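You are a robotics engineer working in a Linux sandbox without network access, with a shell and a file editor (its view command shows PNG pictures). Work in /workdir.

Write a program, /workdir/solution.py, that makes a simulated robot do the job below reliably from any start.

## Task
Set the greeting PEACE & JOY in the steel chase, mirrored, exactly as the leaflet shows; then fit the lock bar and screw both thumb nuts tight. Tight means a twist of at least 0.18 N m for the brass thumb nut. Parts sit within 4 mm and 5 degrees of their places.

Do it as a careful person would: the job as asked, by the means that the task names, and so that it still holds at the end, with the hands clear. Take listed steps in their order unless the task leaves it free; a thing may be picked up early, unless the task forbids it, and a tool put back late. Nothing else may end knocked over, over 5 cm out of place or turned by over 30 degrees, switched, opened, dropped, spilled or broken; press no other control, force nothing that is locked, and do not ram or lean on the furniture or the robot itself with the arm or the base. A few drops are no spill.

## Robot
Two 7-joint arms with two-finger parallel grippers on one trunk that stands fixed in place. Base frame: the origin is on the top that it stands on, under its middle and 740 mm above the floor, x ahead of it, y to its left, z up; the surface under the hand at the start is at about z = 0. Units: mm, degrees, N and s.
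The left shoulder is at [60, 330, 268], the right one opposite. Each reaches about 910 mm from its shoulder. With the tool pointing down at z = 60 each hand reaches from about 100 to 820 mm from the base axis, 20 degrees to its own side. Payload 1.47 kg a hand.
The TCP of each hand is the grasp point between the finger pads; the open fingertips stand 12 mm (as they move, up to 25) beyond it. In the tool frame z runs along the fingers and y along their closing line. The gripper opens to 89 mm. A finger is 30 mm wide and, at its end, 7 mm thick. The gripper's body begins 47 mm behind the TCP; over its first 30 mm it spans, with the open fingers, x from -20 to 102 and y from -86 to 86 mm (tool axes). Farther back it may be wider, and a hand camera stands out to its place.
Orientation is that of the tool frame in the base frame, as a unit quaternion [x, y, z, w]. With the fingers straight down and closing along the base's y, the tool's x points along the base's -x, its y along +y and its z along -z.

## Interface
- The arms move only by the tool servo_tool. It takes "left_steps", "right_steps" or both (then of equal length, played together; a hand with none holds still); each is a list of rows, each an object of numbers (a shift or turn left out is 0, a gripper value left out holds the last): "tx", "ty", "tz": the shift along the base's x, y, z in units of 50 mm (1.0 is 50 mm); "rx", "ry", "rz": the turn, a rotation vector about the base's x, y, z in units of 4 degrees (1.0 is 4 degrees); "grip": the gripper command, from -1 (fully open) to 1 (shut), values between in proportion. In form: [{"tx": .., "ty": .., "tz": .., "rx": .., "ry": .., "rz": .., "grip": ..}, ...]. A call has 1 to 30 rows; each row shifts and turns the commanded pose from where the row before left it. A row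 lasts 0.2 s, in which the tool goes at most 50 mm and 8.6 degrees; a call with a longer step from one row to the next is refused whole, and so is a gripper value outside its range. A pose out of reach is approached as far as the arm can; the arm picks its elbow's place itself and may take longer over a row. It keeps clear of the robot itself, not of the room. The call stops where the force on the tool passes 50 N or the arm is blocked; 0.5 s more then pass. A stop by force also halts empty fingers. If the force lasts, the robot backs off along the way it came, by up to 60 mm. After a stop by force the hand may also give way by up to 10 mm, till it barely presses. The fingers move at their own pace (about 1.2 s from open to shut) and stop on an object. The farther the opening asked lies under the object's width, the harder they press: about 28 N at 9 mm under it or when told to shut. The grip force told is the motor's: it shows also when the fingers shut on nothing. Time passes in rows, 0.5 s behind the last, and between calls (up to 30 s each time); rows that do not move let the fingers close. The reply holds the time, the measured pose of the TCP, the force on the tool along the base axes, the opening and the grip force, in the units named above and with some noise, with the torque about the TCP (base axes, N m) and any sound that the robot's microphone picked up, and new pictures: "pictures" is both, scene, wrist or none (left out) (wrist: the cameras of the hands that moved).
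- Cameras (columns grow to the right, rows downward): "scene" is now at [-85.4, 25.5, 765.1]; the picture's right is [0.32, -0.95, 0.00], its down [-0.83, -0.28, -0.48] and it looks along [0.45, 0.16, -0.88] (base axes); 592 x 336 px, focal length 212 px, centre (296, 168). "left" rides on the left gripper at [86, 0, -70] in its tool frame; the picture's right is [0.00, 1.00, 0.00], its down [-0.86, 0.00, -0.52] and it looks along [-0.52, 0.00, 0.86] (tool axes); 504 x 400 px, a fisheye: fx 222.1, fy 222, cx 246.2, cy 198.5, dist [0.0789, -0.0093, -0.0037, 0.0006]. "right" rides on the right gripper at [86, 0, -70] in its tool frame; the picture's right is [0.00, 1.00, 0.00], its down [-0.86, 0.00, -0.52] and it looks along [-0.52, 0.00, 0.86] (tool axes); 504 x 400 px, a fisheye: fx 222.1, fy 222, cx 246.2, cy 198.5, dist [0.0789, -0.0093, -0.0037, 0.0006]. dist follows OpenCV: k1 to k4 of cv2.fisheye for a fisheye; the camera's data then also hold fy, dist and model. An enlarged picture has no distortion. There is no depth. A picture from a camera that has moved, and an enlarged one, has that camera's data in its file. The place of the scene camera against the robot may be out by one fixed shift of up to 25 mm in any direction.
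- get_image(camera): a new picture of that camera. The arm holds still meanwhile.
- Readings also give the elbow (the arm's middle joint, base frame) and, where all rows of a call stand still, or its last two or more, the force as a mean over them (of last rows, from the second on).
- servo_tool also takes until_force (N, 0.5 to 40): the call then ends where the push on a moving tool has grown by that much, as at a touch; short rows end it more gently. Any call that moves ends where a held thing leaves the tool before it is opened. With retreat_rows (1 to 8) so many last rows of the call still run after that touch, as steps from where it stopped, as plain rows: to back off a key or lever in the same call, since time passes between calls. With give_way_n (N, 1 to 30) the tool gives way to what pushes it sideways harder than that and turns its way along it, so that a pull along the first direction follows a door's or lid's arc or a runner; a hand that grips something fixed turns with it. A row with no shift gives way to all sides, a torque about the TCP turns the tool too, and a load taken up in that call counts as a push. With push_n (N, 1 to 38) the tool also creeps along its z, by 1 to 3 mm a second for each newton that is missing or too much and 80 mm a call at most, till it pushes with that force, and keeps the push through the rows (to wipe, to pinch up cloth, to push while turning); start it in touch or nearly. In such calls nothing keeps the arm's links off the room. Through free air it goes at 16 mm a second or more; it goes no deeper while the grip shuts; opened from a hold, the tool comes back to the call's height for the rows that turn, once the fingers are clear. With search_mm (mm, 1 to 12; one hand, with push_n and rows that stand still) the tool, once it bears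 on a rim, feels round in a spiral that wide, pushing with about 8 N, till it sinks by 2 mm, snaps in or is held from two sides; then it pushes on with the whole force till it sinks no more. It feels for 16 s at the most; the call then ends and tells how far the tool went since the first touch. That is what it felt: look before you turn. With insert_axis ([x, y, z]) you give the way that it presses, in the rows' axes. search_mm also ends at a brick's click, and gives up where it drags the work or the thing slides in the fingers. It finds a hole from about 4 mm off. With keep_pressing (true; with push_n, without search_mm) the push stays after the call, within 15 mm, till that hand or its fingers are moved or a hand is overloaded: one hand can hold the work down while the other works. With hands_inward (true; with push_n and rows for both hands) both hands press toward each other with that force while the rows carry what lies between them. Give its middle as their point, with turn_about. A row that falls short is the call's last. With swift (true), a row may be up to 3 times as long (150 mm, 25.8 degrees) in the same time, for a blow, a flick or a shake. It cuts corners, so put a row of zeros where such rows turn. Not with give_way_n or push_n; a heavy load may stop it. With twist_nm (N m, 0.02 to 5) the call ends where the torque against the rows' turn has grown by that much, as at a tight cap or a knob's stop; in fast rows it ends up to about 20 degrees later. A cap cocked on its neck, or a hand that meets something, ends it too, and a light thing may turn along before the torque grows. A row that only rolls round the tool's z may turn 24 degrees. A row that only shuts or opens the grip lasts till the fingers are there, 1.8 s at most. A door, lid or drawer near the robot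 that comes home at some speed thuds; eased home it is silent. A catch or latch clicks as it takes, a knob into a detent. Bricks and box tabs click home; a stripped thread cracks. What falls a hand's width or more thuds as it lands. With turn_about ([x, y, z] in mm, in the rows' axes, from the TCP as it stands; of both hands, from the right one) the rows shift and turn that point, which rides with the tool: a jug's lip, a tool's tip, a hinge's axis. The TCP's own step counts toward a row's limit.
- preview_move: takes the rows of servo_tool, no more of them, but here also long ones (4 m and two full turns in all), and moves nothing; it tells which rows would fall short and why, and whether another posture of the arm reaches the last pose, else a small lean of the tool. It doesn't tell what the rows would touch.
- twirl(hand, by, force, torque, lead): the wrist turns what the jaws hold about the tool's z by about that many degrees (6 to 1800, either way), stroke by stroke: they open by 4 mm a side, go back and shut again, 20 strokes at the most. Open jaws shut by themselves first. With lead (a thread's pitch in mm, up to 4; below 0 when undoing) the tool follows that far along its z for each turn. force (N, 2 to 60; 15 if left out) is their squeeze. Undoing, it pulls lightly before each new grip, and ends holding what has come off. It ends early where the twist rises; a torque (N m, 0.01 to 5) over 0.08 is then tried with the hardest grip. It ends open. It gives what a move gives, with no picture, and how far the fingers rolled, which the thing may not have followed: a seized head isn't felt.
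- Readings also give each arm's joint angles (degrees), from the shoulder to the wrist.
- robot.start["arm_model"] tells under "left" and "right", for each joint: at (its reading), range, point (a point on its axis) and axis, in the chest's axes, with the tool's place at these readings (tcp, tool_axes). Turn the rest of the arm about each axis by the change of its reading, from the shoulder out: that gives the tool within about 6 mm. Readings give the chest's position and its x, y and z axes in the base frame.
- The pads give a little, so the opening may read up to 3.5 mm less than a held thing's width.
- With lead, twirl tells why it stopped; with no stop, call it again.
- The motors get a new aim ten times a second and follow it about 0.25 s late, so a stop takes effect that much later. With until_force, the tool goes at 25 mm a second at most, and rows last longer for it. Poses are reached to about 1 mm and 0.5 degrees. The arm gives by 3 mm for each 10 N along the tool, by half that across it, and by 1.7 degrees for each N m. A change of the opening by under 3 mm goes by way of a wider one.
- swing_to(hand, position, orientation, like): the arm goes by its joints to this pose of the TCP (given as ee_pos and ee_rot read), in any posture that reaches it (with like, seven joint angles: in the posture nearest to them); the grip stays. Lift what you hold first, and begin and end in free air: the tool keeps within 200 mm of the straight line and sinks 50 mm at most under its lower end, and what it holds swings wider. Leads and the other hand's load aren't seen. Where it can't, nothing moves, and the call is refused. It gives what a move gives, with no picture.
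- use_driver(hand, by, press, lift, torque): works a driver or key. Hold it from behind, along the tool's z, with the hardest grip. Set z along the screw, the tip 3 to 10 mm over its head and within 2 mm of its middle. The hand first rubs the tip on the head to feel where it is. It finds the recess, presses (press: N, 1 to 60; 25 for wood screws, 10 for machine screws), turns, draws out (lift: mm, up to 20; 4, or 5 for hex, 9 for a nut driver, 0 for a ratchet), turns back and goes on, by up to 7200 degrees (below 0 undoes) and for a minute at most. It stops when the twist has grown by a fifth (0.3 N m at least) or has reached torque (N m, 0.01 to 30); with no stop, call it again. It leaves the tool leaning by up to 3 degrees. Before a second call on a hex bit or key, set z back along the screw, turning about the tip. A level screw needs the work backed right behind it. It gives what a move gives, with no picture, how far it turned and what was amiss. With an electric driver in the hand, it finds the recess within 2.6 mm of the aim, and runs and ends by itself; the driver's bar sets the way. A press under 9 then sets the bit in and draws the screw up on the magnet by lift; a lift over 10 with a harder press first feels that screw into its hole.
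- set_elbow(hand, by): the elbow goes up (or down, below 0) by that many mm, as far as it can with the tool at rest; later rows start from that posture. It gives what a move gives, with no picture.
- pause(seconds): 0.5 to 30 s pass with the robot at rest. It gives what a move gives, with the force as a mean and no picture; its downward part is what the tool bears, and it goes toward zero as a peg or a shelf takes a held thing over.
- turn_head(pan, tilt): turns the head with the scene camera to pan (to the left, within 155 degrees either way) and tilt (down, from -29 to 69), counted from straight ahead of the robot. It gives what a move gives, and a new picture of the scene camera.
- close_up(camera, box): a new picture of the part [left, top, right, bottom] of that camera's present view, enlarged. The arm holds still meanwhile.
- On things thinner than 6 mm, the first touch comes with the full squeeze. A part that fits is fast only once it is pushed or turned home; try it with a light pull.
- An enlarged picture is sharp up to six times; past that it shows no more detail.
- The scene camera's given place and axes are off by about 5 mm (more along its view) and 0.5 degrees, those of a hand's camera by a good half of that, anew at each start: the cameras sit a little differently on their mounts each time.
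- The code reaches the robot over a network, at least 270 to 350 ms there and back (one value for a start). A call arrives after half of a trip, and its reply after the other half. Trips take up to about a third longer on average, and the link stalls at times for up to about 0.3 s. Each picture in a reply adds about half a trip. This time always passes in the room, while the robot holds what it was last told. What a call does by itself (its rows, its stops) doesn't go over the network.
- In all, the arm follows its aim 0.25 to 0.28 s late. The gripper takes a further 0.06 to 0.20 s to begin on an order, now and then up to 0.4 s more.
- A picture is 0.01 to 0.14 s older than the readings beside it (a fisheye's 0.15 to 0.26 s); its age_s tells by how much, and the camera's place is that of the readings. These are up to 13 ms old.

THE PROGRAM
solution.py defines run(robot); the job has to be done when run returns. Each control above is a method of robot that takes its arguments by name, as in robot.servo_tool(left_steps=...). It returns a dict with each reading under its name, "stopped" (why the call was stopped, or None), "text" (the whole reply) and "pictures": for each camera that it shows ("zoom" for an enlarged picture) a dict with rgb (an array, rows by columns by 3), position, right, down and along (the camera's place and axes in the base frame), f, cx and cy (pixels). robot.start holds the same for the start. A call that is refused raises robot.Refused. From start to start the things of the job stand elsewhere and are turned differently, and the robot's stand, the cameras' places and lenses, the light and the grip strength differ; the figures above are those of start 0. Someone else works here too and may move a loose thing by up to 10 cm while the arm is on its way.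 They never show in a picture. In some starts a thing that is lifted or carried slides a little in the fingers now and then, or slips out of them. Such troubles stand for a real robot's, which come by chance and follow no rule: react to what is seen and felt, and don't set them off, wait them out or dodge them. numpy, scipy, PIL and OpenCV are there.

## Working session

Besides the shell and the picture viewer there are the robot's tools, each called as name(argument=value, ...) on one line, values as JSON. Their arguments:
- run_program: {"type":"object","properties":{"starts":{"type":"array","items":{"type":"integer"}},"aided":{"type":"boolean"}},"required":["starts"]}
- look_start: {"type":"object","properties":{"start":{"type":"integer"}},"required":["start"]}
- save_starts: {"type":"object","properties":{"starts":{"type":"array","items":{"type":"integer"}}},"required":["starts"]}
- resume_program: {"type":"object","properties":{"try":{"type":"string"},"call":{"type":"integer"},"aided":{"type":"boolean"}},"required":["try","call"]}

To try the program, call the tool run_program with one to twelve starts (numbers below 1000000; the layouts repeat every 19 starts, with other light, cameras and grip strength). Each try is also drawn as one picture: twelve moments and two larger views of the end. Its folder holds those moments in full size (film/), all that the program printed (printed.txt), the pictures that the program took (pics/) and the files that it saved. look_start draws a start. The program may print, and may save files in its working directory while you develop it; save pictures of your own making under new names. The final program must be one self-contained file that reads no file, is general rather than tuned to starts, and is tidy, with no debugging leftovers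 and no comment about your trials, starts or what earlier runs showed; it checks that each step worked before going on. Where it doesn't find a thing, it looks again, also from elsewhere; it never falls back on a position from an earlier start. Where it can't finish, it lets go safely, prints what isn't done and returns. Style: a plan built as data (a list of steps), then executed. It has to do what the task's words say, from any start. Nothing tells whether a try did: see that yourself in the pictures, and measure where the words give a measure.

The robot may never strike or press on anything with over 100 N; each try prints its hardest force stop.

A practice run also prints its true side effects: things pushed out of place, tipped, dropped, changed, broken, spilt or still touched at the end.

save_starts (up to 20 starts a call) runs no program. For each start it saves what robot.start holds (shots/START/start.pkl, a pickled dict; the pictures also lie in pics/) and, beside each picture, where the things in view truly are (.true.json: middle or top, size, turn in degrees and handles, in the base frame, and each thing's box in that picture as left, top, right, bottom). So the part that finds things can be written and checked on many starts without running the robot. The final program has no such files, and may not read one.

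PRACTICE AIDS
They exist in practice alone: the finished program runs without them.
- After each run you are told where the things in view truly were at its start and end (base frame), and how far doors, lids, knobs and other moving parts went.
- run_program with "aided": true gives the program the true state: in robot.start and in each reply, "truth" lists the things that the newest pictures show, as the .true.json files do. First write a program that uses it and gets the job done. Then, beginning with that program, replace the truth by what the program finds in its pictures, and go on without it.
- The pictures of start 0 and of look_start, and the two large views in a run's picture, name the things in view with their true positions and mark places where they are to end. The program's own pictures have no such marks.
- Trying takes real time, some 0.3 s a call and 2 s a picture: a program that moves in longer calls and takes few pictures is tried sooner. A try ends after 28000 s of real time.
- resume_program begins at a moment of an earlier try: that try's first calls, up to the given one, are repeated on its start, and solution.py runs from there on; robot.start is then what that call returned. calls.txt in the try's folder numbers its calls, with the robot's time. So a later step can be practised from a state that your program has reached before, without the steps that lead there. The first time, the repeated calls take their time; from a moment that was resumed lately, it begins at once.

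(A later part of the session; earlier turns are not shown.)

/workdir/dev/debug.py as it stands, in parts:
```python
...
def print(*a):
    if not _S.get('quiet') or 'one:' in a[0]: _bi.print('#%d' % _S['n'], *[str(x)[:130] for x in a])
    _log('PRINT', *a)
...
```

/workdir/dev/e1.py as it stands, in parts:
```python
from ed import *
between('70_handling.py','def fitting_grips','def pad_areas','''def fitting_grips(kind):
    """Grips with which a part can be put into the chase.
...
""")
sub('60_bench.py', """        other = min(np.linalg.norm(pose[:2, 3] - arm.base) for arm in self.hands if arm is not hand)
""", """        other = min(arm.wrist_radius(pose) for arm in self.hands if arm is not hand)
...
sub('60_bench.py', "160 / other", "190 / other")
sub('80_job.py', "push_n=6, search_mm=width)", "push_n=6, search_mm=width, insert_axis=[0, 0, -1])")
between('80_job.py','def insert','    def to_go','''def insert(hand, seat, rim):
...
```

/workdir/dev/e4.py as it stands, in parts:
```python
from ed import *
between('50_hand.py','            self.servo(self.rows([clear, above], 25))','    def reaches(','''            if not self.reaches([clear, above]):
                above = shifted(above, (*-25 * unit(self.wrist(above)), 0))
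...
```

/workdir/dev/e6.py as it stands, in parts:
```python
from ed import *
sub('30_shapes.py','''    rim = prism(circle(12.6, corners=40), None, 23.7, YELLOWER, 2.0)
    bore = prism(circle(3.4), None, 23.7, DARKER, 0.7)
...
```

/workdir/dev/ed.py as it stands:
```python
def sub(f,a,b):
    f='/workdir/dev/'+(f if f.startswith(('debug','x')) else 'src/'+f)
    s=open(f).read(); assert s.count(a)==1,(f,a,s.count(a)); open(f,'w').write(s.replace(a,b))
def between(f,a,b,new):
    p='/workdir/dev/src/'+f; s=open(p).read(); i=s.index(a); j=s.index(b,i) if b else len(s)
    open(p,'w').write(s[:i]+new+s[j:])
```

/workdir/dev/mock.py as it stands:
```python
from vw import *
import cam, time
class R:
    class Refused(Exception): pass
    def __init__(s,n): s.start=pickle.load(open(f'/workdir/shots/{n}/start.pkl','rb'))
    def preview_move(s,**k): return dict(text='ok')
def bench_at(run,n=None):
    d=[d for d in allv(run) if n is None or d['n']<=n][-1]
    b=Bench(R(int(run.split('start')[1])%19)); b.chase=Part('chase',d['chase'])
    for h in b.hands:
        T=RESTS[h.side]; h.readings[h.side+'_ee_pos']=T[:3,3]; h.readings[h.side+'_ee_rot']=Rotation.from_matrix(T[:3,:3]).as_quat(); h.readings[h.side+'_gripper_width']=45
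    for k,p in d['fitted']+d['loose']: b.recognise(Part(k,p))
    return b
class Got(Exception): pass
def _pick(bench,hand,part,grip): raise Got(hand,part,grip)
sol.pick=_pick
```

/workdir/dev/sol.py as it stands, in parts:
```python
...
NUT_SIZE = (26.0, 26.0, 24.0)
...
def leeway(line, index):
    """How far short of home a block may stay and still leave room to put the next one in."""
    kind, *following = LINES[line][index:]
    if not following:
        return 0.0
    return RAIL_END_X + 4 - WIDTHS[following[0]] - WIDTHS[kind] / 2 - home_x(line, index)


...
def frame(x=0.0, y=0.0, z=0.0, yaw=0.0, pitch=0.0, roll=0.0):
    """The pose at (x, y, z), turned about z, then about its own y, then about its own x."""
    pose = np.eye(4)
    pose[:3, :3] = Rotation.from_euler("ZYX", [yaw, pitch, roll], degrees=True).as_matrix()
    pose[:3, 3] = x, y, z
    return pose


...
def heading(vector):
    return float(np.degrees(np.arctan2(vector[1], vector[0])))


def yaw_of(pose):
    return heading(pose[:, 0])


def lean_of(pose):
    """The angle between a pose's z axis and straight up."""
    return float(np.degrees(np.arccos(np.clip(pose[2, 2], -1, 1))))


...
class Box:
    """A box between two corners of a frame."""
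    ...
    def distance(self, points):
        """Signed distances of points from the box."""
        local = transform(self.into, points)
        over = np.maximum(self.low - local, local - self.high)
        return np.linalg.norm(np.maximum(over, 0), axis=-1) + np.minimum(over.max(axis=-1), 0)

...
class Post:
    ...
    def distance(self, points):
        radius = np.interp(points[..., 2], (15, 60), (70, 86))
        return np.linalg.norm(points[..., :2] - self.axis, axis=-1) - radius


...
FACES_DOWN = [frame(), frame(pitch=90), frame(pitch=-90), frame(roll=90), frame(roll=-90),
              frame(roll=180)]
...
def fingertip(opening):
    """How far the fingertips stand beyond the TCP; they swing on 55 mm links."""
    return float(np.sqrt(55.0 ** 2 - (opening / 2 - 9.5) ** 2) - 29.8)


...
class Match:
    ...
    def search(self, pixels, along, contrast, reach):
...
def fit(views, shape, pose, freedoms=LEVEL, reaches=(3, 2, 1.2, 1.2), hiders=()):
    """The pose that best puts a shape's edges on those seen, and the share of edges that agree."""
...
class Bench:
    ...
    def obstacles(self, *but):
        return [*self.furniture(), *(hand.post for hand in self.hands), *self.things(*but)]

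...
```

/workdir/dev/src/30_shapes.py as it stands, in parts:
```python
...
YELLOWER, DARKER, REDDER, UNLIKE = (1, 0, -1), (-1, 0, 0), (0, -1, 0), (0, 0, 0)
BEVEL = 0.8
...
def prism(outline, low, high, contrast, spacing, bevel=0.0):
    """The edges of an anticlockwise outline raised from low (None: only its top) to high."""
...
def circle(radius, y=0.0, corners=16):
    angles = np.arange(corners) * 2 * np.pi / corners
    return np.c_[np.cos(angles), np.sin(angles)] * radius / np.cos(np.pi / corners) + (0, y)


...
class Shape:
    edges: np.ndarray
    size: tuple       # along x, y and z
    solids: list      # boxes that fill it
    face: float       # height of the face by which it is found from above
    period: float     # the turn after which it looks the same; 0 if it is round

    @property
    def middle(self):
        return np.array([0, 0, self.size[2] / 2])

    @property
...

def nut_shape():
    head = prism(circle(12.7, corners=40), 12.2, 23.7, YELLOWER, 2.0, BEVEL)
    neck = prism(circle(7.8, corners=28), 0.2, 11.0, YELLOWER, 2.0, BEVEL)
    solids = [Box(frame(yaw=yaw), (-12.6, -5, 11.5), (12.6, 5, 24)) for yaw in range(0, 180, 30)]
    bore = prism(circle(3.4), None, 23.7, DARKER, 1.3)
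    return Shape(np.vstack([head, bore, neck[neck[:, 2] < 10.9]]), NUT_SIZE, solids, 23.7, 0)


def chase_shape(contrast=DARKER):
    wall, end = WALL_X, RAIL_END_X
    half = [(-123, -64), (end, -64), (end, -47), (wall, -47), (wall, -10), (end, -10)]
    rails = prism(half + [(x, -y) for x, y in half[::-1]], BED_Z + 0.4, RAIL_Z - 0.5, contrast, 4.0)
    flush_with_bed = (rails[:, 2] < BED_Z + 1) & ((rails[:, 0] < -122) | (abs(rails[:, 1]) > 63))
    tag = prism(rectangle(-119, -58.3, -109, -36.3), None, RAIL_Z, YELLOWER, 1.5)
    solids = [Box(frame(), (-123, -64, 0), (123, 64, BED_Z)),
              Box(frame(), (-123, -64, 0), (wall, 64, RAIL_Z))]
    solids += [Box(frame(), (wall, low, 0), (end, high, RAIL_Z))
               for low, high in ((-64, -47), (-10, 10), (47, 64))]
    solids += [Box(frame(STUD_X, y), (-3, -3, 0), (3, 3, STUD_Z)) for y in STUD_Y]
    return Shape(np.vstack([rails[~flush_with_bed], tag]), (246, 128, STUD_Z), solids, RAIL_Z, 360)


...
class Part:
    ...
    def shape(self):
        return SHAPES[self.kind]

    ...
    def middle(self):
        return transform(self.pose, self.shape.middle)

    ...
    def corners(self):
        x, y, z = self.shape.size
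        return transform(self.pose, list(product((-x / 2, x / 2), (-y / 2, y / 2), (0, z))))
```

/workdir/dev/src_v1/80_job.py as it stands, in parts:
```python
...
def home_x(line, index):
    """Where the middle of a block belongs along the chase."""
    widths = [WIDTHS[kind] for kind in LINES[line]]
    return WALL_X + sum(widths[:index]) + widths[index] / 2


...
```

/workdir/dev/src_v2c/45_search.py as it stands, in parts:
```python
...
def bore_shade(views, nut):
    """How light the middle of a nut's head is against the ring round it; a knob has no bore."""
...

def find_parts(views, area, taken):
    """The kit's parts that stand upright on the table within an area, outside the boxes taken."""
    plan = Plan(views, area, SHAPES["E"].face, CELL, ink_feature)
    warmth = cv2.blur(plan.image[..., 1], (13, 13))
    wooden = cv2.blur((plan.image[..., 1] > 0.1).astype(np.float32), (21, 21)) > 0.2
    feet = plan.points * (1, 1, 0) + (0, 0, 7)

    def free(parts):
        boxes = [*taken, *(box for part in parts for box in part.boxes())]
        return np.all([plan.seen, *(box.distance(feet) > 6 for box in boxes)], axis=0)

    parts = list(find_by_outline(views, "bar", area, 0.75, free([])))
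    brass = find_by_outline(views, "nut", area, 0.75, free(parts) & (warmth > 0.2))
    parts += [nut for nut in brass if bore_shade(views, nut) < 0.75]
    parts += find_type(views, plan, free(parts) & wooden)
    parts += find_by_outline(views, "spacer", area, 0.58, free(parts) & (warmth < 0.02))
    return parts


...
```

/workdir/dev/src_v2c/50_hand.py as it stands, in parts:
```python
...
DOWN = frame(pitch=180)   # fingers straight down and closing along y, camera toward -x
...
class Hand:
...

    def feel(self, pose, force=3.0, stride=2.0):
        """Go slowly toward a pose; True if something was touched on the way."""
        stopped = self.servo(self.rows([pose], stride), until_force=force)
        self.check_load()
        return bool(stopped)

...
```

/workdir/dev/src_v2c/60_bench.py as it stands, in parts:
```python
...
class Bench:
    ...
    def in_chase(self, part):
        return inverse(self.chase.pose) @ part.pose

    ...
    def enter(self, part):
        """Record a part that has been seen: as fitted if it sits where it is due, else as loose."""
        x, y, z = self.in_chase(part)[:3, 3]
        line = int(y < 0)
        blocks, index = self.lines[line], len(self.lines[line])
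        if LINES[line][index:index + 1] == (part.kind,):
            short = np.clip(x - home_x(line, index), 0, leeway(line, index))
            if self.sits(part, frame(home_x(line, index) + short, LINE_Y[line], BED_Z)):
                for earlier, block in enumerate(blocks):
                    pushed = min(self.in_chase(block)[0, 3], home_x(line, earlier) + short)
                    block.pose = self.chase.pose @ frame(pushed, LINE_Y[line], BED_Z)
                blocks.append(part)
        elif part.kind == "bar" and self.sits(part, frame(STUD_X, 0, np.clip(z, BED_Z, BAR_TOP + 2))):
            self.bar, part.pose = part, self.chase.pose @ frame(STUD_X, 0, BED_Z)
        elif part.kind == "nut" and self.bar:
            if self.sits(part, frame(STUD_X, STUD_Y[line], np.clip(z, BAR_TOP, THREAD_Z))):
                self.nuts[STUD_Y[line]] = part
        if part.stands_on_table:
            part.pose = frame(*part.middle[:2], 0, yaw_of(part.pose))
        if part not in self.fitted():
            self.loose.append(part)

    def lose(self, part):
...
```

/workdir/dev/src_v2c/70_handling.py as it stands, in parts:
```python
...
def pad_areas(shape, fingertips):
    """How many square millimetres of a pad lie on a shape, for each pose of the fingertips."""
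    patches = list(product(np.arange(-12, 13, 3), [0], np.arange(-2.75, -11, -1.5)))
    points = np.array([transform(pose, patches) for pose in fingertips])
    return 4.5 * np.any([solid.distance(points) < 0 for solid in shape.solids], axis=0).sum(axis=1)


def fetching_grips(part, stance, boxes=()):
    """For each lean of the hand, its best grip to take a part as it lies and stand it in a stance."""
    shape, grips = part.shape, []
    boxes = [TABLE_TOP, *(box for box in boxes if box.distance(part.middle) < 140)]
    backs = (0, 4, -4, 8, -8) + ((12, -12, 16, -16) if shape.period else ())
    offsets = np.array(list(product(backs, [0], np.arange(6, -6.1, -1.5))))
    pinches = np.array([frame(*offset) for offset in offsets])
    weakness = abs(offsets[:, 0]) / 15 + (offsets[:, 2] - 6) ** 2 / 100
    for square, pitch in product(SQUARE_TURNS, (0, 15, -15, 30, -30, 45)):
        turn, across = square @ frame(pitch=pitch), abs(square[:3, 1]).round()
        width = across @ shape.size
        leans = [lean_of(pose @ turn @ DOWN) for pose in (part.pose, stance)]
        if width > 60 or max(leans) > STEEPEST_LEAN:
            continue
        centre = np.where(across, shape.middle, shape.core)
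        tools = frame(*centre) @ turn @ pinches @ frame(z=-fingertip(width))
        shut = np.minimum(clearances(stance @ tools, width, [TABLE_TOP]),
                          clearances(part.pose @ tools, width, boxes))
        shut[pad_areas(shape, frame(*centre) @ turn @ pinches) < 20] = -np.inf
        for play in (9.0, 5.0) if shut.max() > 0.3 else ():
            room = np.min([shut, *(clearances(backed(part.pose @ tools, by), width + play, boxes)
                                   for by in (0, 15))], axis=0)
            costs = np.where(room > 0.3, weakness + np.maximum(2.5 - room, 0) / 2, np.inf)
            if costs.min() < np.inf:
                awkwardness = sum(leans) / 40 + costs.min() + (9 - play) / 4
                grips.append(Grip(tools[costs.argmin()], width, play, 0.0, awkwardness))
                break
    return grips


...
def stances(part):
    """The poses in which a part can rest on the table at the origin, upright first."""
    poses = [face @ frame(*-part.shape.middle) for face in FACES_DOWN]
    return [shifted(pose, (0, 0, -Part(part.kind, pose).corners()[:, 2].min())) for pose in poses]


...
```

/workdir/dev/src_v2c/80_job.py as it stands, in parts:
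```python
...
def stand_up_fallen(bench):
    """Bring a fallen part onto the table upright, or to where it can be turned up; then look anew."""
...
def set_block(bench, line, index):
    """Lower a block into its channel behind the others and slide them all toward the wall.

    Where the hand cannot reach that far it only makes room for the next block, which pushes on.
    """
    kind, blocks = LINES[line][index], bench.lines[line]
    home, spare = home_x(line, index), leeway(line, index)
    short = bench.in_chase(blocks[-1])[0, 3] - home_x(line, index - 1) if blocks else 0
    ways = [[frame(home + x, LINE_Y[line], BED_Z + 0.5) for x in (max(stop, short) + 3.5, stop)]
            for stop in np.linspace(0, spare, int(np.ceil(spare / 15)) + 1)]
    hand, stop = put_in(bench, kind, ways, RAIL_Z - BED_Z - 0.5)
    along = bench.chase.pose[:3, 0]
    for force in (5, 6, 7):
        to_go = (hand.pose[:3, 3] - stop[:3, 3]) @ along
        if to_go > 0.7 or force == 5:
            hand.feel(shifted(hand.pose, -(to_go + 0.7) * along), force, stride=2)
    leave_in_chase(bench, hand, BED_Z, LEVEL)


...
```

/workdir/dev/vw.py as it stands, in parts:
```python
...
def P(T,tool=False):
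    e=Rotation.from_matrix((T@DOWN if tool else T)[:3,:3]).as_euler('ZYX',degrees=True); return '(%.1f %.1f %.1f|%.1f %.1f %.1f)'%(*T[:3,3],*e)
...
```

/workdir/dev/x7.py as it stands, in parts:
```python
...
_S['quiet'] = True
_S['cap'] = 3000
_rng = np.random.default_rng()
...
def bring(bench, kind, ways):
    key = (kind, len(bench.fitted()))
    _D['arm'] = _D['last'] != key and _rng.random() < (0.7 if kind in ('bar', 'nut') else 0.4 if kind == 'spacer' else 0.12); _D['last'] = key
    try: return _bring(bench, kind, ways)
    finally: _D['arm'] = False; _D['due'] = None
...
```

```bash
cd /workdir/dev; cat > t9.py <<'EOF'
from ed import *
between('30_shapes.py','def nut_shape():','def chase_shape','''def nut_shape():
    head = prism(circle(12.5, corners=40), 12.2, 23.7, YELLOWER, 2.0, BEVEL)
    neck = prism(circle(7.6, corners=28), 0.2, 11.0, YELLOWER, 2.0, BEVEL)
    bore = prism(circle(3.4), None, 23.7, DARKER, 1.3)
    foot = np.vstack([prism(circle(3.4), None, 0.2, DARKER, 1.3),
                      prism(circle(7.4, corners=28), None, 0.2, UNLIKE, 2.0)])
    foot[:, [8, 11]] *= -1   # its faces look down
    solids = [Box(frame(), (-2.5, -2.5, 11.5), (2.5, 2.5, 24))]
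    solids += [Box(frame(yaw=yaw), (-12.4, -5, 11.5), (12.4, 5, 24)) for yaw in range(0, 180, 30)]
    return Shape(np.vstack([head, bore, foot, neck[neck[:, 2] < 10.9]]), NUT_SIZE, solids, 23.7, 0)


''')
sub('30_shapes.py','(-12.4, -5, 11.5), (12.4, 5, 24)','(-12.5, -3.5, 11.5), (12.5, 3.5, 24)')
sub('30_shapes.py','solids: list      # boxes that fill it','solids: list      # boxes that fill it; the first is the one that the pads must cover')
sub('70_handling.py','''    return 4.5 * np.any([solid.distance(points) < 0 for solid in shape.solids], axis=0).sum(axis=1)''','''    return 4.5 * (shape.solids[0].distance(points) < 0).sum(axis=1)''')
sub('70_handling.py','''    backs = (0, 4, -4, 8, -8) + ((12, -12, 16, -16) if shape.period else ())
    offsets = np.array(list(product(backs, [0], np.arange(6, -6.1, -1.5))))''','''    backs = (0, 4, -4, 8, -8, 12, -12, 16, -16) if shape.period else (0, 4, -4, 7.5, -7.5, 10.5, -10.5)
    offsets = np.array(list(product(backs, [0], np.arange(6, -6.1, -1.5))))''')
sub('50_hand.py','''    def feel(self, pose, force=3.0, stride=2.0):''','''    def feel(self, pose, force=3.0, stride=2.0, **options):''')
sub('50_hand.py','''until_force=force)''','''until_force=force, **options)''')
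sub('80_job.py','''-(to_go + 0.7) * along), force, stride=2)''','''-(to_go + 0.7) * along), force, give_way_n=1.5)''')
sub('60_bench.py','''            short = np.clip(x - home_x(line, index), 0, leeway(line, index))
''','''            short = max(x - home_x(line, index), 0)
''')
sub('60_bench.py','''                blocks.append(part)
''','''                if short < leeway(line, index) + 3:
                    blocks.append(part)
''')
sub('45_search.py','''def find_parts(views, area, taken):''','''def is_upturned(views, nut):
    """Whether what looks like an upright nut is rather one that stands on its head."""
    poses = nut.pose, nut.pose @ frame(z=NUT_SIZE[2], roll=180)
    upright, upturned = (fit(views, nut.shape, pose)[1] for pose in poses)
    return upturned > upright


def find_parts(views, area, taken):''')
sub('45_search.py','''if bore_shade(views, nut) < 0.75]''','''if bore_shade(views, nut) < 0.75 and not is_upturned(views, nut)]''')
EOF
python3 t9.py; ./build.sh -n; cat > t.py <<'EOF'
from mock import *
n=Part('nut',frame(300,100,24,0,0,180)); S=stances(n)
for pose in (n.pose, frame(300,100,-.7)@n.pose*1, frame(300,100,-1.2)@S[1]):
  n=Part('nut',pose); print('from',P(pose))
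  for st in S[:2]:
    for g in fetching_grips(n,st): print('  to',round(lean_of(st)),P(n.pose@g.pose@frame(z=fingertip(g.width)),True),g.width,pad_areas(n.shape,[g.pose@frame(z=fingertip(g.width))]),round(g.awkwardness,2),round(lean_of(st@g.pose@DOWN)))
b=bench_at('025_start67',660); part=Part('J',b.chase.pose@frame(52.9,-28.2,8)); b.enter(part); print([b.in_chase(x)[0,3].round() for x in b.lines[1]])
try: stand_up_fallen(b)
except Got as g: print(g.args[0].side,P(g.args[2].pose,True))
EOF
python3 t.py
```

```text
from (300.0 100.0 24.0|0.0 0.0 180.0)
from (600.0 200.0 23.3|0.0 0.0 180.0)
from (288.0 100.0 11.8|0.0 90.0 0.0)
  to 0 (305.0 100.0 10.5|180.0 -30.0 0.0) 26.0 [27.] 2.6 60
  to 0 (299.4 100.0 16.8|-0.0 60.0 -0.0) 26.0 [36.] 2.84 30
  to 90 (312.1 100.0 16.8|180.0 60.0 0.0) 26.0 [36.] 3.59 60
  to 90 (305.8 100.0 5.8|0.0 -0.0 0.0) 26.0 [67.5] 0.0 0
  to 90 (304.6 100.0 7.5|0.0 15.0 0.0) 26.0 [63.] 0.77 15
  to 90 (306.9 100.0 7.5|0.0 -15.0 0.0) 26.0 [63.] 0.77 15
  to 90 (305.0 100.0 10.5|0.0 30.0 0.0) 26.0 [27.] 1.85 30
  to 90 (306.5 100.0 10.5|0.0 -30.0 0.0) 26.0 [27.] 1.85 30
  to 90 (297.3 100.0 13.9|0.0 45.0 0.0) 26.0 [54.] 2.77 45
  to 90 (305.8 100.0 5.8|180.0 0.0 0.0) 26.0 [67.5] 0.0 0
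  to 90 (306.9 100.0 7.5|180.0 15.0 0.0) 26.0 [63.] 0.77 15
  to 90 (304.6 100.0 7.5|180.0 -15.0 0.0) 26.0 [63.] 0.77 15
  to 90 (306.5 100.0 10.5|180.0 30.0 0.0) 26.0 [27.] 1.85 30
  to 90 (305.0 100.0 10.5|180.0 -30.0 0.0) 26.0 [27.] 1.85 30
  to 90 (314.2 100.0 13.9|180.0 45.0 0.0) 26.0 [54.] 2.77 45
  to 90 (300.0 104.0 5.8|-90.0 -0.0 0.0) 24.0 [27.] 0.27 0
  to 90 (300.0 105.0 8.5|-90.0 15.0 0.0) 24.0 [27.] 1.04 15
  to 90 (300.0 95.0 8.5|-90.0 -15.0 0.0) 24.0 [27.] 1.04 15
  to 90 (300.0 108.7 11.7|-90.0 30.0 0.0) 24.0 [27.] 2.02 30
  to 90 (300.0 91.3 11.7|-90.0 -30.0 0.0) 24.0 [27.] 2.02 30
  to 90 (300.0 108.5 13.9|-90.0 45.0 0.0) 24.0 [27.] 2.77 45
  to 90 (300.0 107.6 16.0|-90.0 60.0 0.0) 24.0 [27.] 3.65 60
  to 90 (300.0 92.4 16.0|90.0 60.0 -0.0) 24.0 [27.] 3.65 60
  to 90 (300.0 96.0 5.8|90.0 0.0 -0.0) 24.0 [27.] 0.27 0
  to 90 (300.0 95.0 8.5|90.0 15.0 -0.0) 24.0 [27.] 1.04 15
  to 90 (300.0 105.0 8.5|90.0 -15.0 -0.0) 24.0 [27.] 1.04 15
  to 90 (300.0 91.3 11.7|90.0 30.0 -0.0) 24.0 [27.] 2.02 30
  to 90 (300.0 108.7 11.7|90.0 -30.0 -0.0) 24.0 [27.] 2.02 30
  to 90 (300.0 91.5 13.9|90.0 45.0 -0.0) 24.0 [27.] 2.77 45
  to 90 (299.4 100.0 16.8|-0.0 60.0 -0.0) 26.0 [36.] 3.59 60
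[np.float64(-92.0), np.float64(-66.0), np.float64(-39.0), np.float64(28.0)]
right (8.0 0.0 37.5|180.0 0.0 0.0)
```

```bash
cd /workdir/dev; cat > t9.py <<'EOF'
from ed import *
between('70_handling.py','def stances(part):','def free_poses','''def stances(part):
    """The poses in which a part can be left on the table at the origin, upright first.

    A nut taken from standing on its head is let go a little higher, to leave the fingers room.
    """
    poses = [face @ frame(*-part.shape.middle) for face in FACES_DOWN]
    poses = [frame(z=-Part(part.kind, pose).corners()[:, 2].min()) @ pose for pose in poses]
    if part.kind == "nut":
        poses[2:5] = [frame(z=11) @ poses[1]]
    return poses


''')
EOF
python3 t9.py; ./build.sh -n; cat > t.py <<'EOF'
from mock import *
n=Part('nut',frame(300,100,24,0,0,180)); S=stances(n)
for pose in (n.pose, frame(300,100,23.2,10,2,178)):
  n=Part('nut',pose); print('from',P(pose))
  for st in S[:3]:
    for g in fetching_grips(n,st): print('  to',round(lean_of(st)),P(n.pose@g.pose@frame(z=fingertip(g.width)),True),g.width,pad_areas(n.shape,[g.pose@frame(z=fingertip(g.width))]),round(g.awkwardness,2),round(lean_of(st@g.pose@DOWN)))
rng=np.random.default_rng(0); ok=[]
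for k in range(14):
    b=bench_at('025_start63',1130); b.loose=[p for p in b.loose if p.kind!='nut']
    while 1:
        p=np.r_[rng.uniform(150,450),rng.uniform(0,500),5]
        if min(x.distance(p) for x in b.obstacles())>25: break
    b.enter(Part('nut',frame(*p[:2],0,rng.uniform(0,360))@S[-1 if k%2 else 1]@frame(yaw=rng.uniform(0,360))))
    try: stand_up_fallen(b)
    except Got as g: print(k%2,p.round(),g.args[0].side,g.args[2].width,P(g.args[2].pose,True))
    except Setback as e: print(k%2,p.round(),e)
EOF
python3 t.py
```

```text
from (300.0 100.0 24.0|0.0 0.0 180.0)
  to 90 (307.2 100.0 8.7|0.0 -30.0 -0.0) 26.0 [27.] 4.0 60
  to 90 (306.5 100.0 14.6|180.0 60.0 0.0) 26.0 [27.] 4.0 30
from (300.0 100.0 23.2|10.0 2.0 178.0)
  to 90 (309.3 101.2 9.1|11.1 -28.0 -2.3) 26.0 [27.] 4.17 60
0 [162.   8.   5.] right 24.0 (-19.9 -6.9 12.0|-60.0 0.0 90.0)
1 [313. 468.   5.] left 26.0 (0.0 0.0 -4.3|180.0 0.0 180.0)
0 [407.  17.   5.] right 24.0 (-16.1 12.8 12.0|30.0 0.0 -90.0)
1 [409. 271.   5.] left 26.0 (0.0 0.0 -4.3|180.0 0.0 180.0)
0 [158.  62.   5.] neither hand can get at it
1 [449. 490.   5.] left 26.0 (0.0 0.0 -4.3|180.0 0.0 180.0)
0 [191. 361.   5.] neither hand can get at it
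1 [296. 445.   5.] left 26.0 (-5.3 0.0 -6.4|-0.0 30.0 180.0)
0 [267. 445.   5.] neither hand can get at it
1 [175. 416.   5.] left 26.0 (-5.3 0.0 -6.4|-0.0 30.0 180.0)
0 [413.  29.   5.] left 24.0 (-20.4 9.6 12.0|-105.0 0.0 90.0)
1 [219.  26.   5.] right 26.0 (0.0 0.0 -4.3|180.0 0.0 180.0)
0 [177. 290.   5.] neither hand can get at it
1 [210. 471.   5.] left 26.0 (0.0 0.0 -4.3|180.0 0.0 180.0)
```

```bash
cd /workdir/dev; cat > t9.py <<'EOF'
from ed import *
sub('60_bench.py','''            part.pose = frame(*part.middle[:2], 0, yaw_of(part.pose))
''','''            part.pose = frame(*part.middle[:2], 0, yaw_of(part.pose))
        elif part.kind == "nut" and 45 < lean_of(part.pose) < 135:   # round, so y may as well be level
            part.pose = frame(*part.pose[:3, 3], heading(part.pose[:, 2]), lean_of(part.pose))
''')
EOF
python3 t9.py; ./build.sh -n; python3 t.py | tail -14 | grep "^0"; sed -i "s/0.7 if kind in ('bar', 'nut') else 0.4 if kind == 'spacer' else 0.12/1.0 if kind == 'nut' else 0.0/; s/^_S\['cap'\] = 3000/_S['cap'] = 2200; _S['secs'] = 4000/" x7.py; ./build.sh x7.py
```

```text
0 [162.   8.   5.] right 26.0 (-19.1 0.0 17.7|0.0 -90.0 0.0)
0 [407.  17.   5.] left 26.0 (-19.1 0.0 17.7|180.0 90.0 0.0)
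0 [158.  62.   5.] left 26.0 (-20.4 0.0 29.5|180.0 60.0 0.0)
0 [191. 361.   5.] left 26.0 (-24.4 0.0 15.8|180.0 -60.0 180.0)
0 [267. 445.   5.] left 26.0 (-19.1 0.0 17.7|0.0 -90.0 0.0)
0 [413.  29.   5.] right 26.0 (-17.5 0.0 33.1|-0.0 -30.0 0.0)
0 [177. 290.   5.] left 26.0 (-18.4 0.0 5.0|-0.0 45.0 180.0)
```

run_program(starts=[60,63,67,68,69,70,71,72], aided=true)

```text
start 60: the program ran to its end; ended at 1526 s after 914 calls; force stops 0; side effects: none; picture: runs/027_start60/film.png
truly, at the start (base frame, mm): steel type chase middle [277.0, 220.0, 16.0], turned -106.0 degrees; red star type middle [98.0, 83.0, 12.0], turned -104.0 degrees; letter e type middle [198.0, 396.0, 12.0], turned -96.0 degrees; letter c type middle [453.0, -5.0, 12.0], turned -91.0 degrees; letter a type middle [307.0, 508.0, 12.0], turned -80.0 degrees; letter e type middle [182.0, -23.0, 12.0], turned -120.0 degrees; letter p type middle [336.0, 411.0, 12.0], turned -67.0 degrees; red star type middle [402.0, 522.0, 12.0], turned -63.0 degrees; grey spacer middle [398.0, 409.0, 10.0], turned -105.0 degrees; green tree type middle [340.0, -44.0, 12.0], turned -85.0 degrees; letter y type middle [211.0, 456.0, 12.0], turned -97.0 degrees; letter o type middle [170.0, 38.0, 12.0], turned -123.0 degrees; letter j type middle [235.0, 502.0, 12.0], turned -106.0 degrees; ampersand type middle [278.0, 28.0, 12.0], turned -103.0 degrees; grey spacer middle [361.0, 36.0, 10.0], turned -92.0 degrees; alloy lock bar middle [430.0, 297.0, 6.0], turned -13.0 degrees
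truly, at the end (base frame, mm): steel type chase middle [277.0, 221.0, 16.0], turned -106.0 degrees; red star type middle [285.0, 146.0, 20.0], turned -106.0 degrees; letter e type middle [299.0, 195.0, 20.0], turned -106.0 degrees; letter c type middle [315.0, 250.0, 20.0], turned -106.0 degrees; letter a type middle [307.0, 221.0, 20.0], turned -106.0 degrees; letter e type middle [322.0, 274.0, 20.0], turned -106.0 degrees; letter p type middle [293.0, 172.0, 20.0], turned -106.0 degrees; red star type middle [329.0, 299.0, 20.0], turned -106.0 degrees; grey spacer middle [276.0, 317.0, 18.0], turned -106.0 degrees; green tree type middle [268.0, 293.0, 20.0], turned -106.0 degrees; letter y type middle [261.0, 266.0, 20.0], turned -106.0 degrees; letter o type middle [253.0, 238.0, 20.0], turned -106.0 degrees; letter j type middle [245.0, 214.0, 20.0], turned -106.0 degrees; ampersand type middle [238.0, 188.0, 20.0], turned -106.0 degrees; grey spacer middle [230.0, 159.0, 18.0], turned -106.0 degrees; alloy lock bar middle [248.0, 124.0, 14.0], turned -106.0 degrees
#914 Done: the greeting is set and locked.

start 63: the program ran to its end; ended at 2078 s after 2179 calls; force stops 0; side effects: none; picture: runs/027_start63/film.png
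truly, at the start (base frame, mm): steel type chase middle [294.0, 261.0, 16.0], turned -92.0 degrees; red star type middle [227.0, -9.0, 12.0], turned -77.0 degrees; letter e type middle [222.0, 473.0, 12.0], turned -104.0 degrees; letter c type middle [448.0, 89.0, 12.0], turned -103.0 degrees; letter a type middle [330.0, 565.0, 12.0], turned -51.0 degrees; letter e type middle [168.0, -2.0, 12.0], turned -114.0 degrees; letter p type middle [292.0, 439.0, 12.0], turned -120.0 degrees; red star type middle [353.0, 492.0, 12.0], turned -124.0 degrees; grey spacer middle [418.0, 446.0, 10.0], turned -61.0 degrees; green tree type middle [388.0, -22.0, 12.0], turned -71.0 degrees; letter y type middle [134.0, 400.0, 12.0], turned -132.0 degrees; letter o type middle [115.0, 138.0, 12.0], turned -67.0 degrees; letter j type middle [212.0, 526.0, 12.0], turned -91.0 degrees; ampersand type middle [271.0, 96.0, 12.0], turned -92.0 degrees; grey spacer middle [361.0, 81.0, 10.0], turned -87.0 degrees; alloy lock bar middle [398.0, 336.0, 6.0], turned 3.0 degrees
truly, at the end (base frame, mm): steel type chase middle [294.0, 261.0, 16.0], turned -92.0 degrees; red star type middle [325.0, 350.0, 20.0], turned -92.0 degrees; letter e type middle [322.0, 241.0, 20.0], turned -92.0 degrees; letter c type middle [324.0, 299.0, 20.0], turned -92.0 degrees; letter a type middle [323.0, 269.0, 20.0], turned -92.0 degrees; letter e type middle [325.0, 324.0, 20.0], turned -92.0 degrees; letter p type middle [321.0, 218.0, 20.0], turned -92.0 degrees; red star type middle [321.0, 190.0, 20.0], turned -92.0 degrees; grey spacer middle [269.0, 354.0, 18.0], turned -92.0 degrees; green tree type middle [268.0, 328.0, 20.0], turned -92.0 degrees; letter y type middle [267.0, 301.0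, 20.0], turned -92.0 degrees; letter o type middle [266.0, 271.0, 20.0], turned -92.0 degrees; letter j type middle [265.0, 247.0, 20.0], turned -92.0 degrees; ampersand type middle [264.0, 220.0, 20.0], turned -92.0 degrees; grey spacer middle [263.0, 189.0, 18.0], turned -92.0 degrees; alloy lock bar middle [291.0, 159.0, 14.0], turned -91.0 degrees
#2179 Not done: find the chase and all parts; put the lower thumb nut on its stud; screw the lower thumb nut tight; check the locked forme; take t

start 67: the program ran to its end; ended at 1384 s after 825 calls; force stops 0; side effects: none; picture: runs/027_start67/film.png
truly, at the start (base frame, mm): steel type chase middle [229.0, 274.0, 16.0], turned -64.0 degrees; red star type middle [205.0, 16.0, 12.0], turned -90.0 degrees; letter e type middle [242.0, 464.0, 12.0], turned -69.0 degrees; letter c type middle [454.0, 94.0, 12.0], turned -83.0 degrees; letter a type middle [260.0, 565.0, 12.0], turned -82.0 degrees; letter e type middle [309.0, 70.0, 12.0], turned -82.0 degrees; letter p type middle [336.0, 461.0, 12.0], turned -105.0 degrees; red star type middle [328.0, 565.0, 12.0], turned -55.0 degrees; grey spacer middle [413.0, 438.0, 10.0], turned -83.0 degrees; green tree type middle [340.0, -15.0, 12.0], turned -78.0 degrees; letter y type middle [143.0, 486.0, 12.0], turned -104.0 degrees; letter o type middle [232.0, 82.0, 12.0], turned -118.0 degrees; letter j type middle [289.0, 514.0, 12.0], turned -88.0 degrees; ampersand type middle [381.0, 216.0, 12.0], turned -100.0 degrees; grey spacer middle [366.0, 86.0, 10.0], turned -83.0 degrees; alloy lock bar middle [377.0, 338.0, 6.0], turned 4.0 degrees
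truly, at the end (base frame, mm): steel type chase middle [229.0, 274.0, 16.0], turned -65.0 degrees; red star type middle [216.0, 368.0, 20.0], turned -65.0 degrees; letter e type middle [262.0, 269.0, 20.0], turned -65.0 degrees; letter c type middle [238.0, 322.0, 20.0], turned -65.0 degrees; letter a type middle [251.0, 295.0, 20.0], turned -65.0 degrees; letter e type middle [227.0, 344.0, 20.0], turned -65.0 degrees; letter p type middle [273.0, 248.0, 20.0], turned -65.0 degrees; red star type middle [284.0, 223.0, 20.0], turned -65.0 degrees; grey spacer middle [164.0, 345.0, 18.0], turned -65.0 degrees; green tree type middle [174.0, 322.0, 20.0], turned -65.0 degrees; letter y type middle [186.0, 297.0, 20.0], turned -65.0 degrees; letter o type middle [199.0, 271.0, 20.0], turned -65.0 degrees; letter j type middle [210.0, 248.0, 20.0], turned -65.0 degrees; ampersand type middle [221.0, 224.0, 20.0], turned -65.0 degrees; grey spacer middle [234.0, 197.0, 18.0], turned -65.0 degrees; alloy lock bar middle [273.0, 183.0, 14.0], turned -65.0 degrees
#825 Done: the greeting is set and locked.

start 68: the program ran to its end; ended at 1328 s after 793 calls; force stops 0; side effects: none; picture: runs/027_start68/film.png
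truly, at the start (base frame, mm): steel type chase middle [296.0, 251.0, 16.0], turned -95.0 degrees; red star type middle [222.0, -34.0, 12.0], turned -124.0 degrees; letter e type middle [183.0, 443.0, 12.0], turned -76.0 degrees; letter c type middle [413.0, 45.0, 12.0], turned -83.0 degrees; letter a type middle [353.0, 498.0, 12.0], turned -95.0 degrees; letter e type middle [287.0, -1.0, 12.0], turned -117.0 degrees; letter p type middle [182.0, 393.0, 12.0], turned -99.0 degrees; red star type middle [359.0, 560.0, 12.0], turned -112.0 degrees; grey spacer middle [345.0, 444.0, 10.0], turned -109.0 degrees; green tree type middle [357.0, 8.0, 12.0], turned -79.0 degrees; letter y type middle [227.0, 501.0, 12.0], turned -121.0 degrees; letter o type middle [187.0, 82.0, 12.0], turned -88.0 degrees; letter j type middle [240.0, 555.0, 12.0], turned -97.0 degrees; ampersand type middle [175.0, 156.0, 12.0], turned -96.0 degrees; grey spacer middle [351.0, 65.0, 10.0], turned -81.0 degrees; alloy lock bar middle [432.0, 319.0, 6.0], turned -4.0 degrees
truly, at the end (base frame, mm): steel type chase middle [296.0, 251.0, 16.0], turned -95.0 degrees; red star type middle [319.0, 179.0, 20.0], turned -95.0 degrees; letter e type middle [323.0, 230.0, 20.0], turned -95.0 degrees; letter c type middle [328.0, 287.0, 20.0], turned -95.0 degrees; letter a type middle [325.0, 257.0, 20.0], turned -95.0 degrees; letter e type middle [330.0, 312.0, 20.0], turned -95.0 degrees; letter p type middle [321.0, 206.0, 20.0], turned -95.0 degrees; red star type middle [331.0, 338.0, 20.0], turned -95.0 degrees; grey spacer middle [262.0, 181.0, 18.0], turned -95.0 degrees; green tree type middle [273.0, 319.0, 20.0], turned -95.0 degrees; letter y type middle [271.0, 292.0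, 20.0], turned -95.0 degrees; letter o type middle [268.0, 262.0, 20.0], turned -95.0 degrees; letter j type middle [267.0, 238.0, 20.0], turned -95.0 degrees; ampersand type middle [264.0, 211.0, 20.0], turned -95.0 degrees; grey spacer middle [275.0, 345.0, 18.0], turned -95.0 degrees; alloy lock bar middle [289.0, 150.0, 14.0], turned -94.0 degrees
#793 Done: the greeting is set and locked.

start 69: the program ran to its end; ended at 1874 s after 2189 calls; force stops 0; side effects: none; picture: runs/027_start69/film.png
truly, at the start (base frame, mm): steel type chase middle [239.0, 259.0, 16.0], turned -100.0 degrees; red star type middle [209.0, 9.0, 12.0], turned -112.0 degrees; letter e type middle [289.0, 426.0, 12.0], turned -98.0 degrees; letter c type middle [409.0, 21.0, 12.0], turned -89.0 degrees; letter a type middle [263.0, 566.0, 12.0], turned -104.0 degrees; letter e type middle [351.0, -20.0, 12.0], turned -73.0 degrees; letter p type middle [281.0, 471.0, 12.0], turned -90.0 degrees; red star type middle [464.0, 431.0, 12.0], turned -90.0 degrees; grey spacer middle [347.0, 457.0, 10.0], turned -96.0 degrees; green tree type middle [284.0, -39.0, 12.0], turned -54.0 degrees; letter y type middle [187.0, 548.0, 12.0], turned -105.0 degrees; letter o type middle [283.0, 88.0, 12.0], turned -79.0 degrees; letter j type middle [195.0, 473.0, 12.0], turned -88.0 degrees; ampersand type middle [345.0, 72.0, 12.0], turned -73.0 degrees; grey spacer middle [388.0, 148.0, 10.0], turned -89.0 degrees; alloy lock bar middle [456.0, 319.0, 6.0], turned -12.0 degrees
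truly, at the end (base frame, mm): steel type chase middle [239.0, 259.0, 16.0], turned -100.0 degrees; red star type middle [282.0, 343.0, 20.0], turned -100.0 degrees; letter e type middle [263.0, 236.0, 20.0], turned -100.0 degrees; letter c type middle [273.0, 293.0, 20.0], turned -100.0 degrees; letter a type middle [268.0, 264.0, 20.0], turned -100.0 degrees; letter e type middle [277.0, 317.0, 20.0], turned -100.0 degrees; letter p type middle [259.0, 213.0, 20.0], turned -100.0 degrees; red star type middle [255.0, 186.0, 20.0], turned -100.0 degrees; grey spacer middle [199.0, 193.0, 18.0], turned -100.0 degrees; green tree type middle [222.0, 330.0, 20.0], turned -100.0 degrees; letter y type middle [217.0, 303.0, 20.0], turned -100.0 degrees; letter o type middle [212.0, 274.0, 20.0], turned -100.0 degrees; letter j type middle [208.0, 250.0, 20.0], turned -100.0 degrees; ampersand type middle [204.0, 223.0, 20.0], turned -100.0 degrees; grey spacer middle [226.0, 355.0, 18.0], turned -100.0 degrees; alloy lock bar middle [221.0, 160.0, 14.0], turned -100.0 degrees
#2189 Not done: find the chase and all parts; put the upper thumb nut on its stud; screw the upper thumb nut tight; put the lower thumb nut on its

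start 70: the program ran to its end; ended at 1807 s after 2201 calls; force stops 0; side effects: none; picture: runs/027_start70/film.png
truly, at the start (base frame, mm): steel type chase middle [236.0, 255.0, 16.0], turned -83.0 degrees; red star type middle [152.0, 6.0, 12.0], turned -107.0 degrees; letter e type middle [236.0, 452.0, 12.0], turned -82.0 degrees; letter c type middle [436.0, 60.0, 12.0], turned -116.0 degrees; letter a type middle [361.0, 521.0, 12.0], turned -82.0 degrees; letter e type middle [292.0, -6.0, 12.0], turned -94.0 degrees; letter p type middle [325.0, 431.0, 12.0], turned -79.0 degrees; red star type middle [474.0, 536.0, 12.0], turned -52.0 degrees; grey spacer middle [417.0, 439.0, 10.0], turned -78.0 degrees; green tree type middle [349.0, -26.0, 12.0], turned -93.0 degrees; letter y type middle [107.0, 425.0, 12.0], turned -53.0 degrees; letter o type middle [89.0, 156.0, 12.0], turned -103.0 degrees; letter j type middle [259.0, 498.0, 12.0], turned -119.0 degrees; ampersand type middle [328.0, 76.0, 12.0], turned -82.0 degrees; grey spacer middle [409.0, 159.0, 10.0], turned -62.0 degrees; alloy lock bar middle [398.0, 337.0, 6.0], turned 12.0 degrees
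truly, at the end (base frame, mm): steel type chase middle [236.0, 255.0, 16.0], turned -83.0 degrees; red star type middle [273.0, 189.0, 20.0], turned -83.0 degrees; letter e type middle [266.0, 240.0, 20.0], turned -83.0 degrees; letter c type middle [259.0, 297.0, 20.0], turned -83.0 degrees; letter a type middle [263.0, 268.0, 20.0], turned -83.0 degrees; letter e type middle [256.0, 322.0, 20.0], turned -83.0 degrees; letter p type middle [269.0, 217.0, 20.0], turned -83.0 degrees; red star type middle [252.0, 348.0, 20.0], turned -83.0 degrees; grey spacer middle [217.0, 180.0, 18.0], turned -83.0 degrees; green tree type middle [200.0, 318.0, 20.0], turned -83.0 degrees; letter y type middle [203.0, 291.0, 20.0], turned -83.0 degrees; letter o type middle [207.0, 261.0, 20.0], turned -83.0 degrees; letter j type middle [210.0, 237.0, 20.0], turned -83.0 degrees; ampersand type middle [212.0, 210.0, 20.0], turned -83.0 degrees; grey spacer middle [196.0, 343.0, 18.0], turned -83.0 degrees; alloy lock bar middle [249.0, 155.0, 14.0], turned -83.0 degrees
capped

start 71: the program ran to its end; ended at 1611 s after 939 calls; force stops 0; side effects: none; picture: runs/027_start71/film.png
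truly, at the start (base frame, mm): steel type chase middle [241.0, 231.0, 16.0], turned -87.0 degrees; red star type middle [187.0, 61.0, 12.0], turned -81.0 degrees; letter e type middle [196.0, 394.0, 12.0], turned -92.0 degrees; letter c type middle [417.0, 53.0, 12.0], turned -121.0 degrees; letter a type middle [343.0, 411.0, 12.0], turned -101.0 degrees; letter e type middle [264.0, -19.0, 12.0], turned -92.0 degrees; letter p type middle [272.0, 407.0, 12.0], turned -93.0 degrees; red star type middle [497.0, 415.0, 12.0], turned -108.0 degrees; grey spacer middle [422.0, 365.0, 10.0], turned -92.0 degrees; green tree type middle [400.0, -15.0, 12.0], turned -63.0 degrees; letter y type middle [218.0, 449.0, 12.0], turned -87.0 degrees; letter o type middle [115.0, 66.0, 12.0], turned -114.0 degrees; letter j type middle [245.0, 495.0, 12.0], turned -73.0 degrees; ampersand type middle [283.0, 30.0, 12.0], turned -80.0 degrees; grey spacer middle [341.0, 43.0, 10.0], turned -78.0 degrees; alloy lock bar middle [347.0, 276.0, 6.0], turned 5.0 degrees
truly, at the end (base frame, mm): steel type chase middle [240.0, 231.0, 16.0], turned -87.0 degrees; red star type middle [264.0, 323.0, 20.0], turned -87.0 degrees; letter e type middle [270.0, 214.0, 20.0], turned -87.0 degrees; letter c type middle [267.0, 272.0, 20.0], turned -87.0 degrees; letter a type middle [268.0, 242.0, 20.0], turned -87.0 degrees; letter e type middle [266.0, 296.0, 20.0], turned -87.0 degrees; letter p type middle [271.0, 190.0, 20.0], turned -87.0 degrees; red star type middle [273.0, 163.0, 20.0], turned -87.0 degrees; grey spacer middle [207.0, 322.0, 18.0], turned -87.0 degrees; green tree type middle [209.0, 296.0, 20.0], turned -87.0 degrees; letter y type middle [210.0, 269.0,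 20.0], turned -87.0 degrees; letter o type middle [211.0, 239.0, 20.0], turned -87.0 degrees; letter j type middle [213.0, 215.0, 20.0], turned -87.0 degrees; ampersand type middle [214.0, 188.0, 20.0], turned -87.0 degrees; grey spacer middle [216.0, 158.0, 18.0], turned -87.0 degrees; alloy lock bar middle [246.0, 130.0, 14.0], turned -87.0 degrees
#939 Done: the greeting is set and locked.

start 72: the program ran to its end; ended at 1593 s after 924 calls; force stops 0; side effects: none; picture: runs/027_start72/film.png
truly, at the start (base frame, mm): steel type chase middle [266.0, 264.0, 16.0], turned -90.0 degrees; red star type middle [204.0, 1.0, 12.0], turned -83.0 degrees; letter e type middle [138.0, 409.0, 12.0], turned -116.0 degrees; letter c type middle [430.0, 66.0, 12.0], turned -108.0 degrees; letter a type middle [346.0, 538.0, 12.0], turned -90.0 degrees; letter e type middle [225.0, 106.0, 12.0], turned -97.0 degrees; letter p type middle [274.0, 432.0, 12.0], turned -75.0 degrees; red star type middle [416.0, 567.0, 12.0], turned -72.0 degrees; grey spacer middle [346.0, 424.0, 10.0], turned -56.0 degrees; green tree type middle [385.0, 13.0, 12.0], turned -66.0 degrees; letter y type middle [170.0, 520.0, 12.0], turned -88.0 degrees; letter o type middle [145.0, 113.0, 12.0], turned -81.0 degrees; letter j type middle [248.0, 500.0, 12.0], turned -64.0 degrees; ampersand type middle [324.0, 71.0, 12.0], turned -104.0 degrees; grey spacer middle [452.0, 155.0, 10.0], turned -52.0 degrees; alloy lock bar middle [406.0, 363.0, 6.0], turned -2.0 degrees
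truly, at the end (base frame, mm): steel type chase middle [266.0, 263.0, 16.0], turned -90.0 degrees; red star type middle [295.0, 353.0, 20.0], turned -90.0 degrees; letter e type middle [294.0, 245.0, 20.0], turned -90.0 degrees; letter c type middle [295.0, 302.0, 20.0], turned -90.0 degrees; letter a type middle [295.0, 272.0, 20.0], turned -90.0 degrees; letter e type middle [295.0, 327.0, 20.0], turned -90.0 degrees; letter p type middle [294.0, 221.0, 20.0], turned -90.0 degrees; red star type middle [294.0, 194.0, 20.0], turned -90.0 degrees; grey spacer middle [238.0, 191.0, 18.0], turned -90.0 degrees; green tree type middle [238.0, 330.0, 20.0], turned -90.0 degrees; letter y type middle [238.0, 303.0, 20.0], turned -90.0 degrees; letter o type middle [237.0, 273.0, 20.0], turned -90.0 degrees; letter j type middle [238.0, 248.0, 20.0], turned -90.0 degrees; ampersand type middle [238.0, 222.0, 20.0], turned -90.0 degrees; grey spacer middle [238.0, 356.0, 18.0], turned -90.0 degrees; alloy lock bar middle [265.0, 162.0, 14.0], turned -90.0 degrees
#924 Done: the greeting is set and locked.
```

```bash
cd /workdir/runs; for s in 63 69 70; do echo "--- $s"; grep -B1 INJECTED 027_start$s/out.txt | cut -c1-150 | grep load; grep -nE "PRINT|INJECTED|FALLEN" 027_start$s/out.txt | sed 's/, .in chase.*//' | cut -c1-150 | awk '/INJECTED/{f=1} f' | head -12; done; python3 - <<'EOF'
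import glob,re
for f in sorted(glob.glob('027_start*/out.txt')):
    L=open(f).read().split('\n'); out=[]
    for i,l in enumerate(L):
        m=re.search(r'feel\S* \[(\d+), ([67]), 1.5\] \((.*?)\|(\S+) (\S+) .*?load \((\S+) (\S+) (\S+)\|',l)
        if m: out.append('%s:n%s p%.0f z%s%s'%(m[2],m[1],float(m[5]),m[8],'S' if 'STOP' in l else ''))
    print(f[:11],' | '.join(out))
EOF
```

```text
--- 63
#568 t792 L move._servo2 [4] (392.0 211.5 85.1|164.5 -0.0 -0.3) load (46.9 98.3 43.7|76.3 -0.2 0.1) w 26.5 F [-0.8, -0.6, -0.3] J3 10 EY 315  
#658 t1062 L move._servo2 [4] (400.4 164.2 82.4|59.6 0.1 0.1) load (94.5 109.6 41.4|91.5 0.1 0.1) w 27.1 F [0.3, 0.2, 0.2] J3 1 EY 314  
582:INJECTED DROP nut
583:PRINT put the upper thumb nut on its stud: the nut slipped out of the fingers
660:INJECTED DROP nut
661:PRINT put the lower thumb nut on its stud: the nut slipped out of the fingers
678:   FALLEN [669, 674, 679] nut [447.1 138.3  15. ] ('(449.8 139.7 23.8|2.1 0.1 -179.2)', 'lean 179'
733:PRINT stand up what has fallen: the nut is not where it should be
750:   FALLEN [757, 762, 768] nut [457.  142.9  15. ] ('(457.5 157.0 11.4|2.7 68.2 91.8)', 'lean 91'
826:PRINT screw the lower thumb nut tight: the nut is not where it should be
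1044:PRINT find the chase and all parts: the right hand has no clear way to where it is needed
1260:PRINT find the chase and all parts: the right hand has no clear way to where it is needed
1476:PRINT find the chase and all parts: the right hand has no clear way to where it is needed
1692:PRINT find the chase and all parts: the right hand has no clear way to where it is needed
--- 69
#672 t914 L move._servo2 [5] (382.3 183.2 79.9|66.9 -0.4 0.2) load (50.7 155.4 41.5|76.4 0.1 0.1) w 28.9 F [-0.8, -0.3, -0.8] J3 -2 EY 320  
801:INJECTED DROP nut
802:PRINT put the upper thumb nut on its stud: the nut slipped out of the fingers
831:PRINT put the upper thumb nut on its stud: the nut slipped out of the fingers
851:   FALLEN [718, 723, 729] nut [435.1 222.8  15. ] ('(435.2 223.2 23.5|108.5 -0.1 -179.8)', 'lean 180'
873:PRINT stand up what has fallen: the nut is not where it should be
891:   FALLEN [764, 769, 774] nut [434.5 220.6  15. ] ('(429.4 205.0 6.1|-104.9 -66.1 0.3)', 'lean 66'
972:PRINT screw the upper thumb nut tight: the nut is not where it should be
1190:PRINT find the chase and all parts: the right hand has no clear way to where it is needed
1406:PRINT find the chase and all parts: the right hand has no clear way to where it is needed
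1622:PRINT find the chase and all parts: the right hand has no clear way to where it is needed
1838:PRINT find the chase and all parts: the right hand has no clear way to where it is needed
2054:PRINT find the chase and all parts: the right hand has no clear way to where it is needed
--- 70
#699 t958 L move._servo2 [7] (289.9 159.4 82.6|7.1 0.1 -0.1) load (103.4 42.6 43.2|-0.2 -0.3 -0.1) w 28.8 F [-0.5, 0.0, -0.4] J3 -12 EY 378  
758:INJECTED DROP nut
759:PRINT put the upper thumb nut on its stud: the nut slipped out of the fingers
778:   FALLEN [710, 715, 720] nut [325.3 165.5  15. ] ('(305.3 164.7 20.6|63.6 0.4 -0.3)', 'lean 1'
852:PRINT screw the upper thumb nut tight: the nut is not where it should be
1103:PRINT find the chase and all parts: the left hand has no clear way to where it is needed
1352:PRINT find the chase and all parts: the left hand has no clear way to where it is needed
1601:PRINT find the chase and all parts: the left hand has no clear way to where it is needed
1850:PRINT find the chase and all parts: the left hand has no clear way to where it is needed
2099:PRINT find the chase and all parts: the left hand has no clear way to where it is needed
027_start60 
027_start63 
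027_start67 6:n17 p0 z8.5 | 6:n30 p21 z8.9 | 6:n4 p21 z9.5 | 6:n17 p22 z8.9 | 7:n2 p22 z9.4
027_start68 6:n2 p22 z9.2 | 7:n1 p22 z9.4
027_start69 6:n1 p2 z11.0
027_start70 6:n2 p0 z8.3 | 6:n30 p-22 z11.3 | 6:n1 p-22 z11.3 | 7:n1 p-22 z11.1 | 6:n2 p-22 z11.2 | 7:n1 p-21 z11.7
027_start71 6:n1 p0 z10.6S | 7:n1 p0 z10.7 | 6:n3 p-21 z11.0
027_start72 
```

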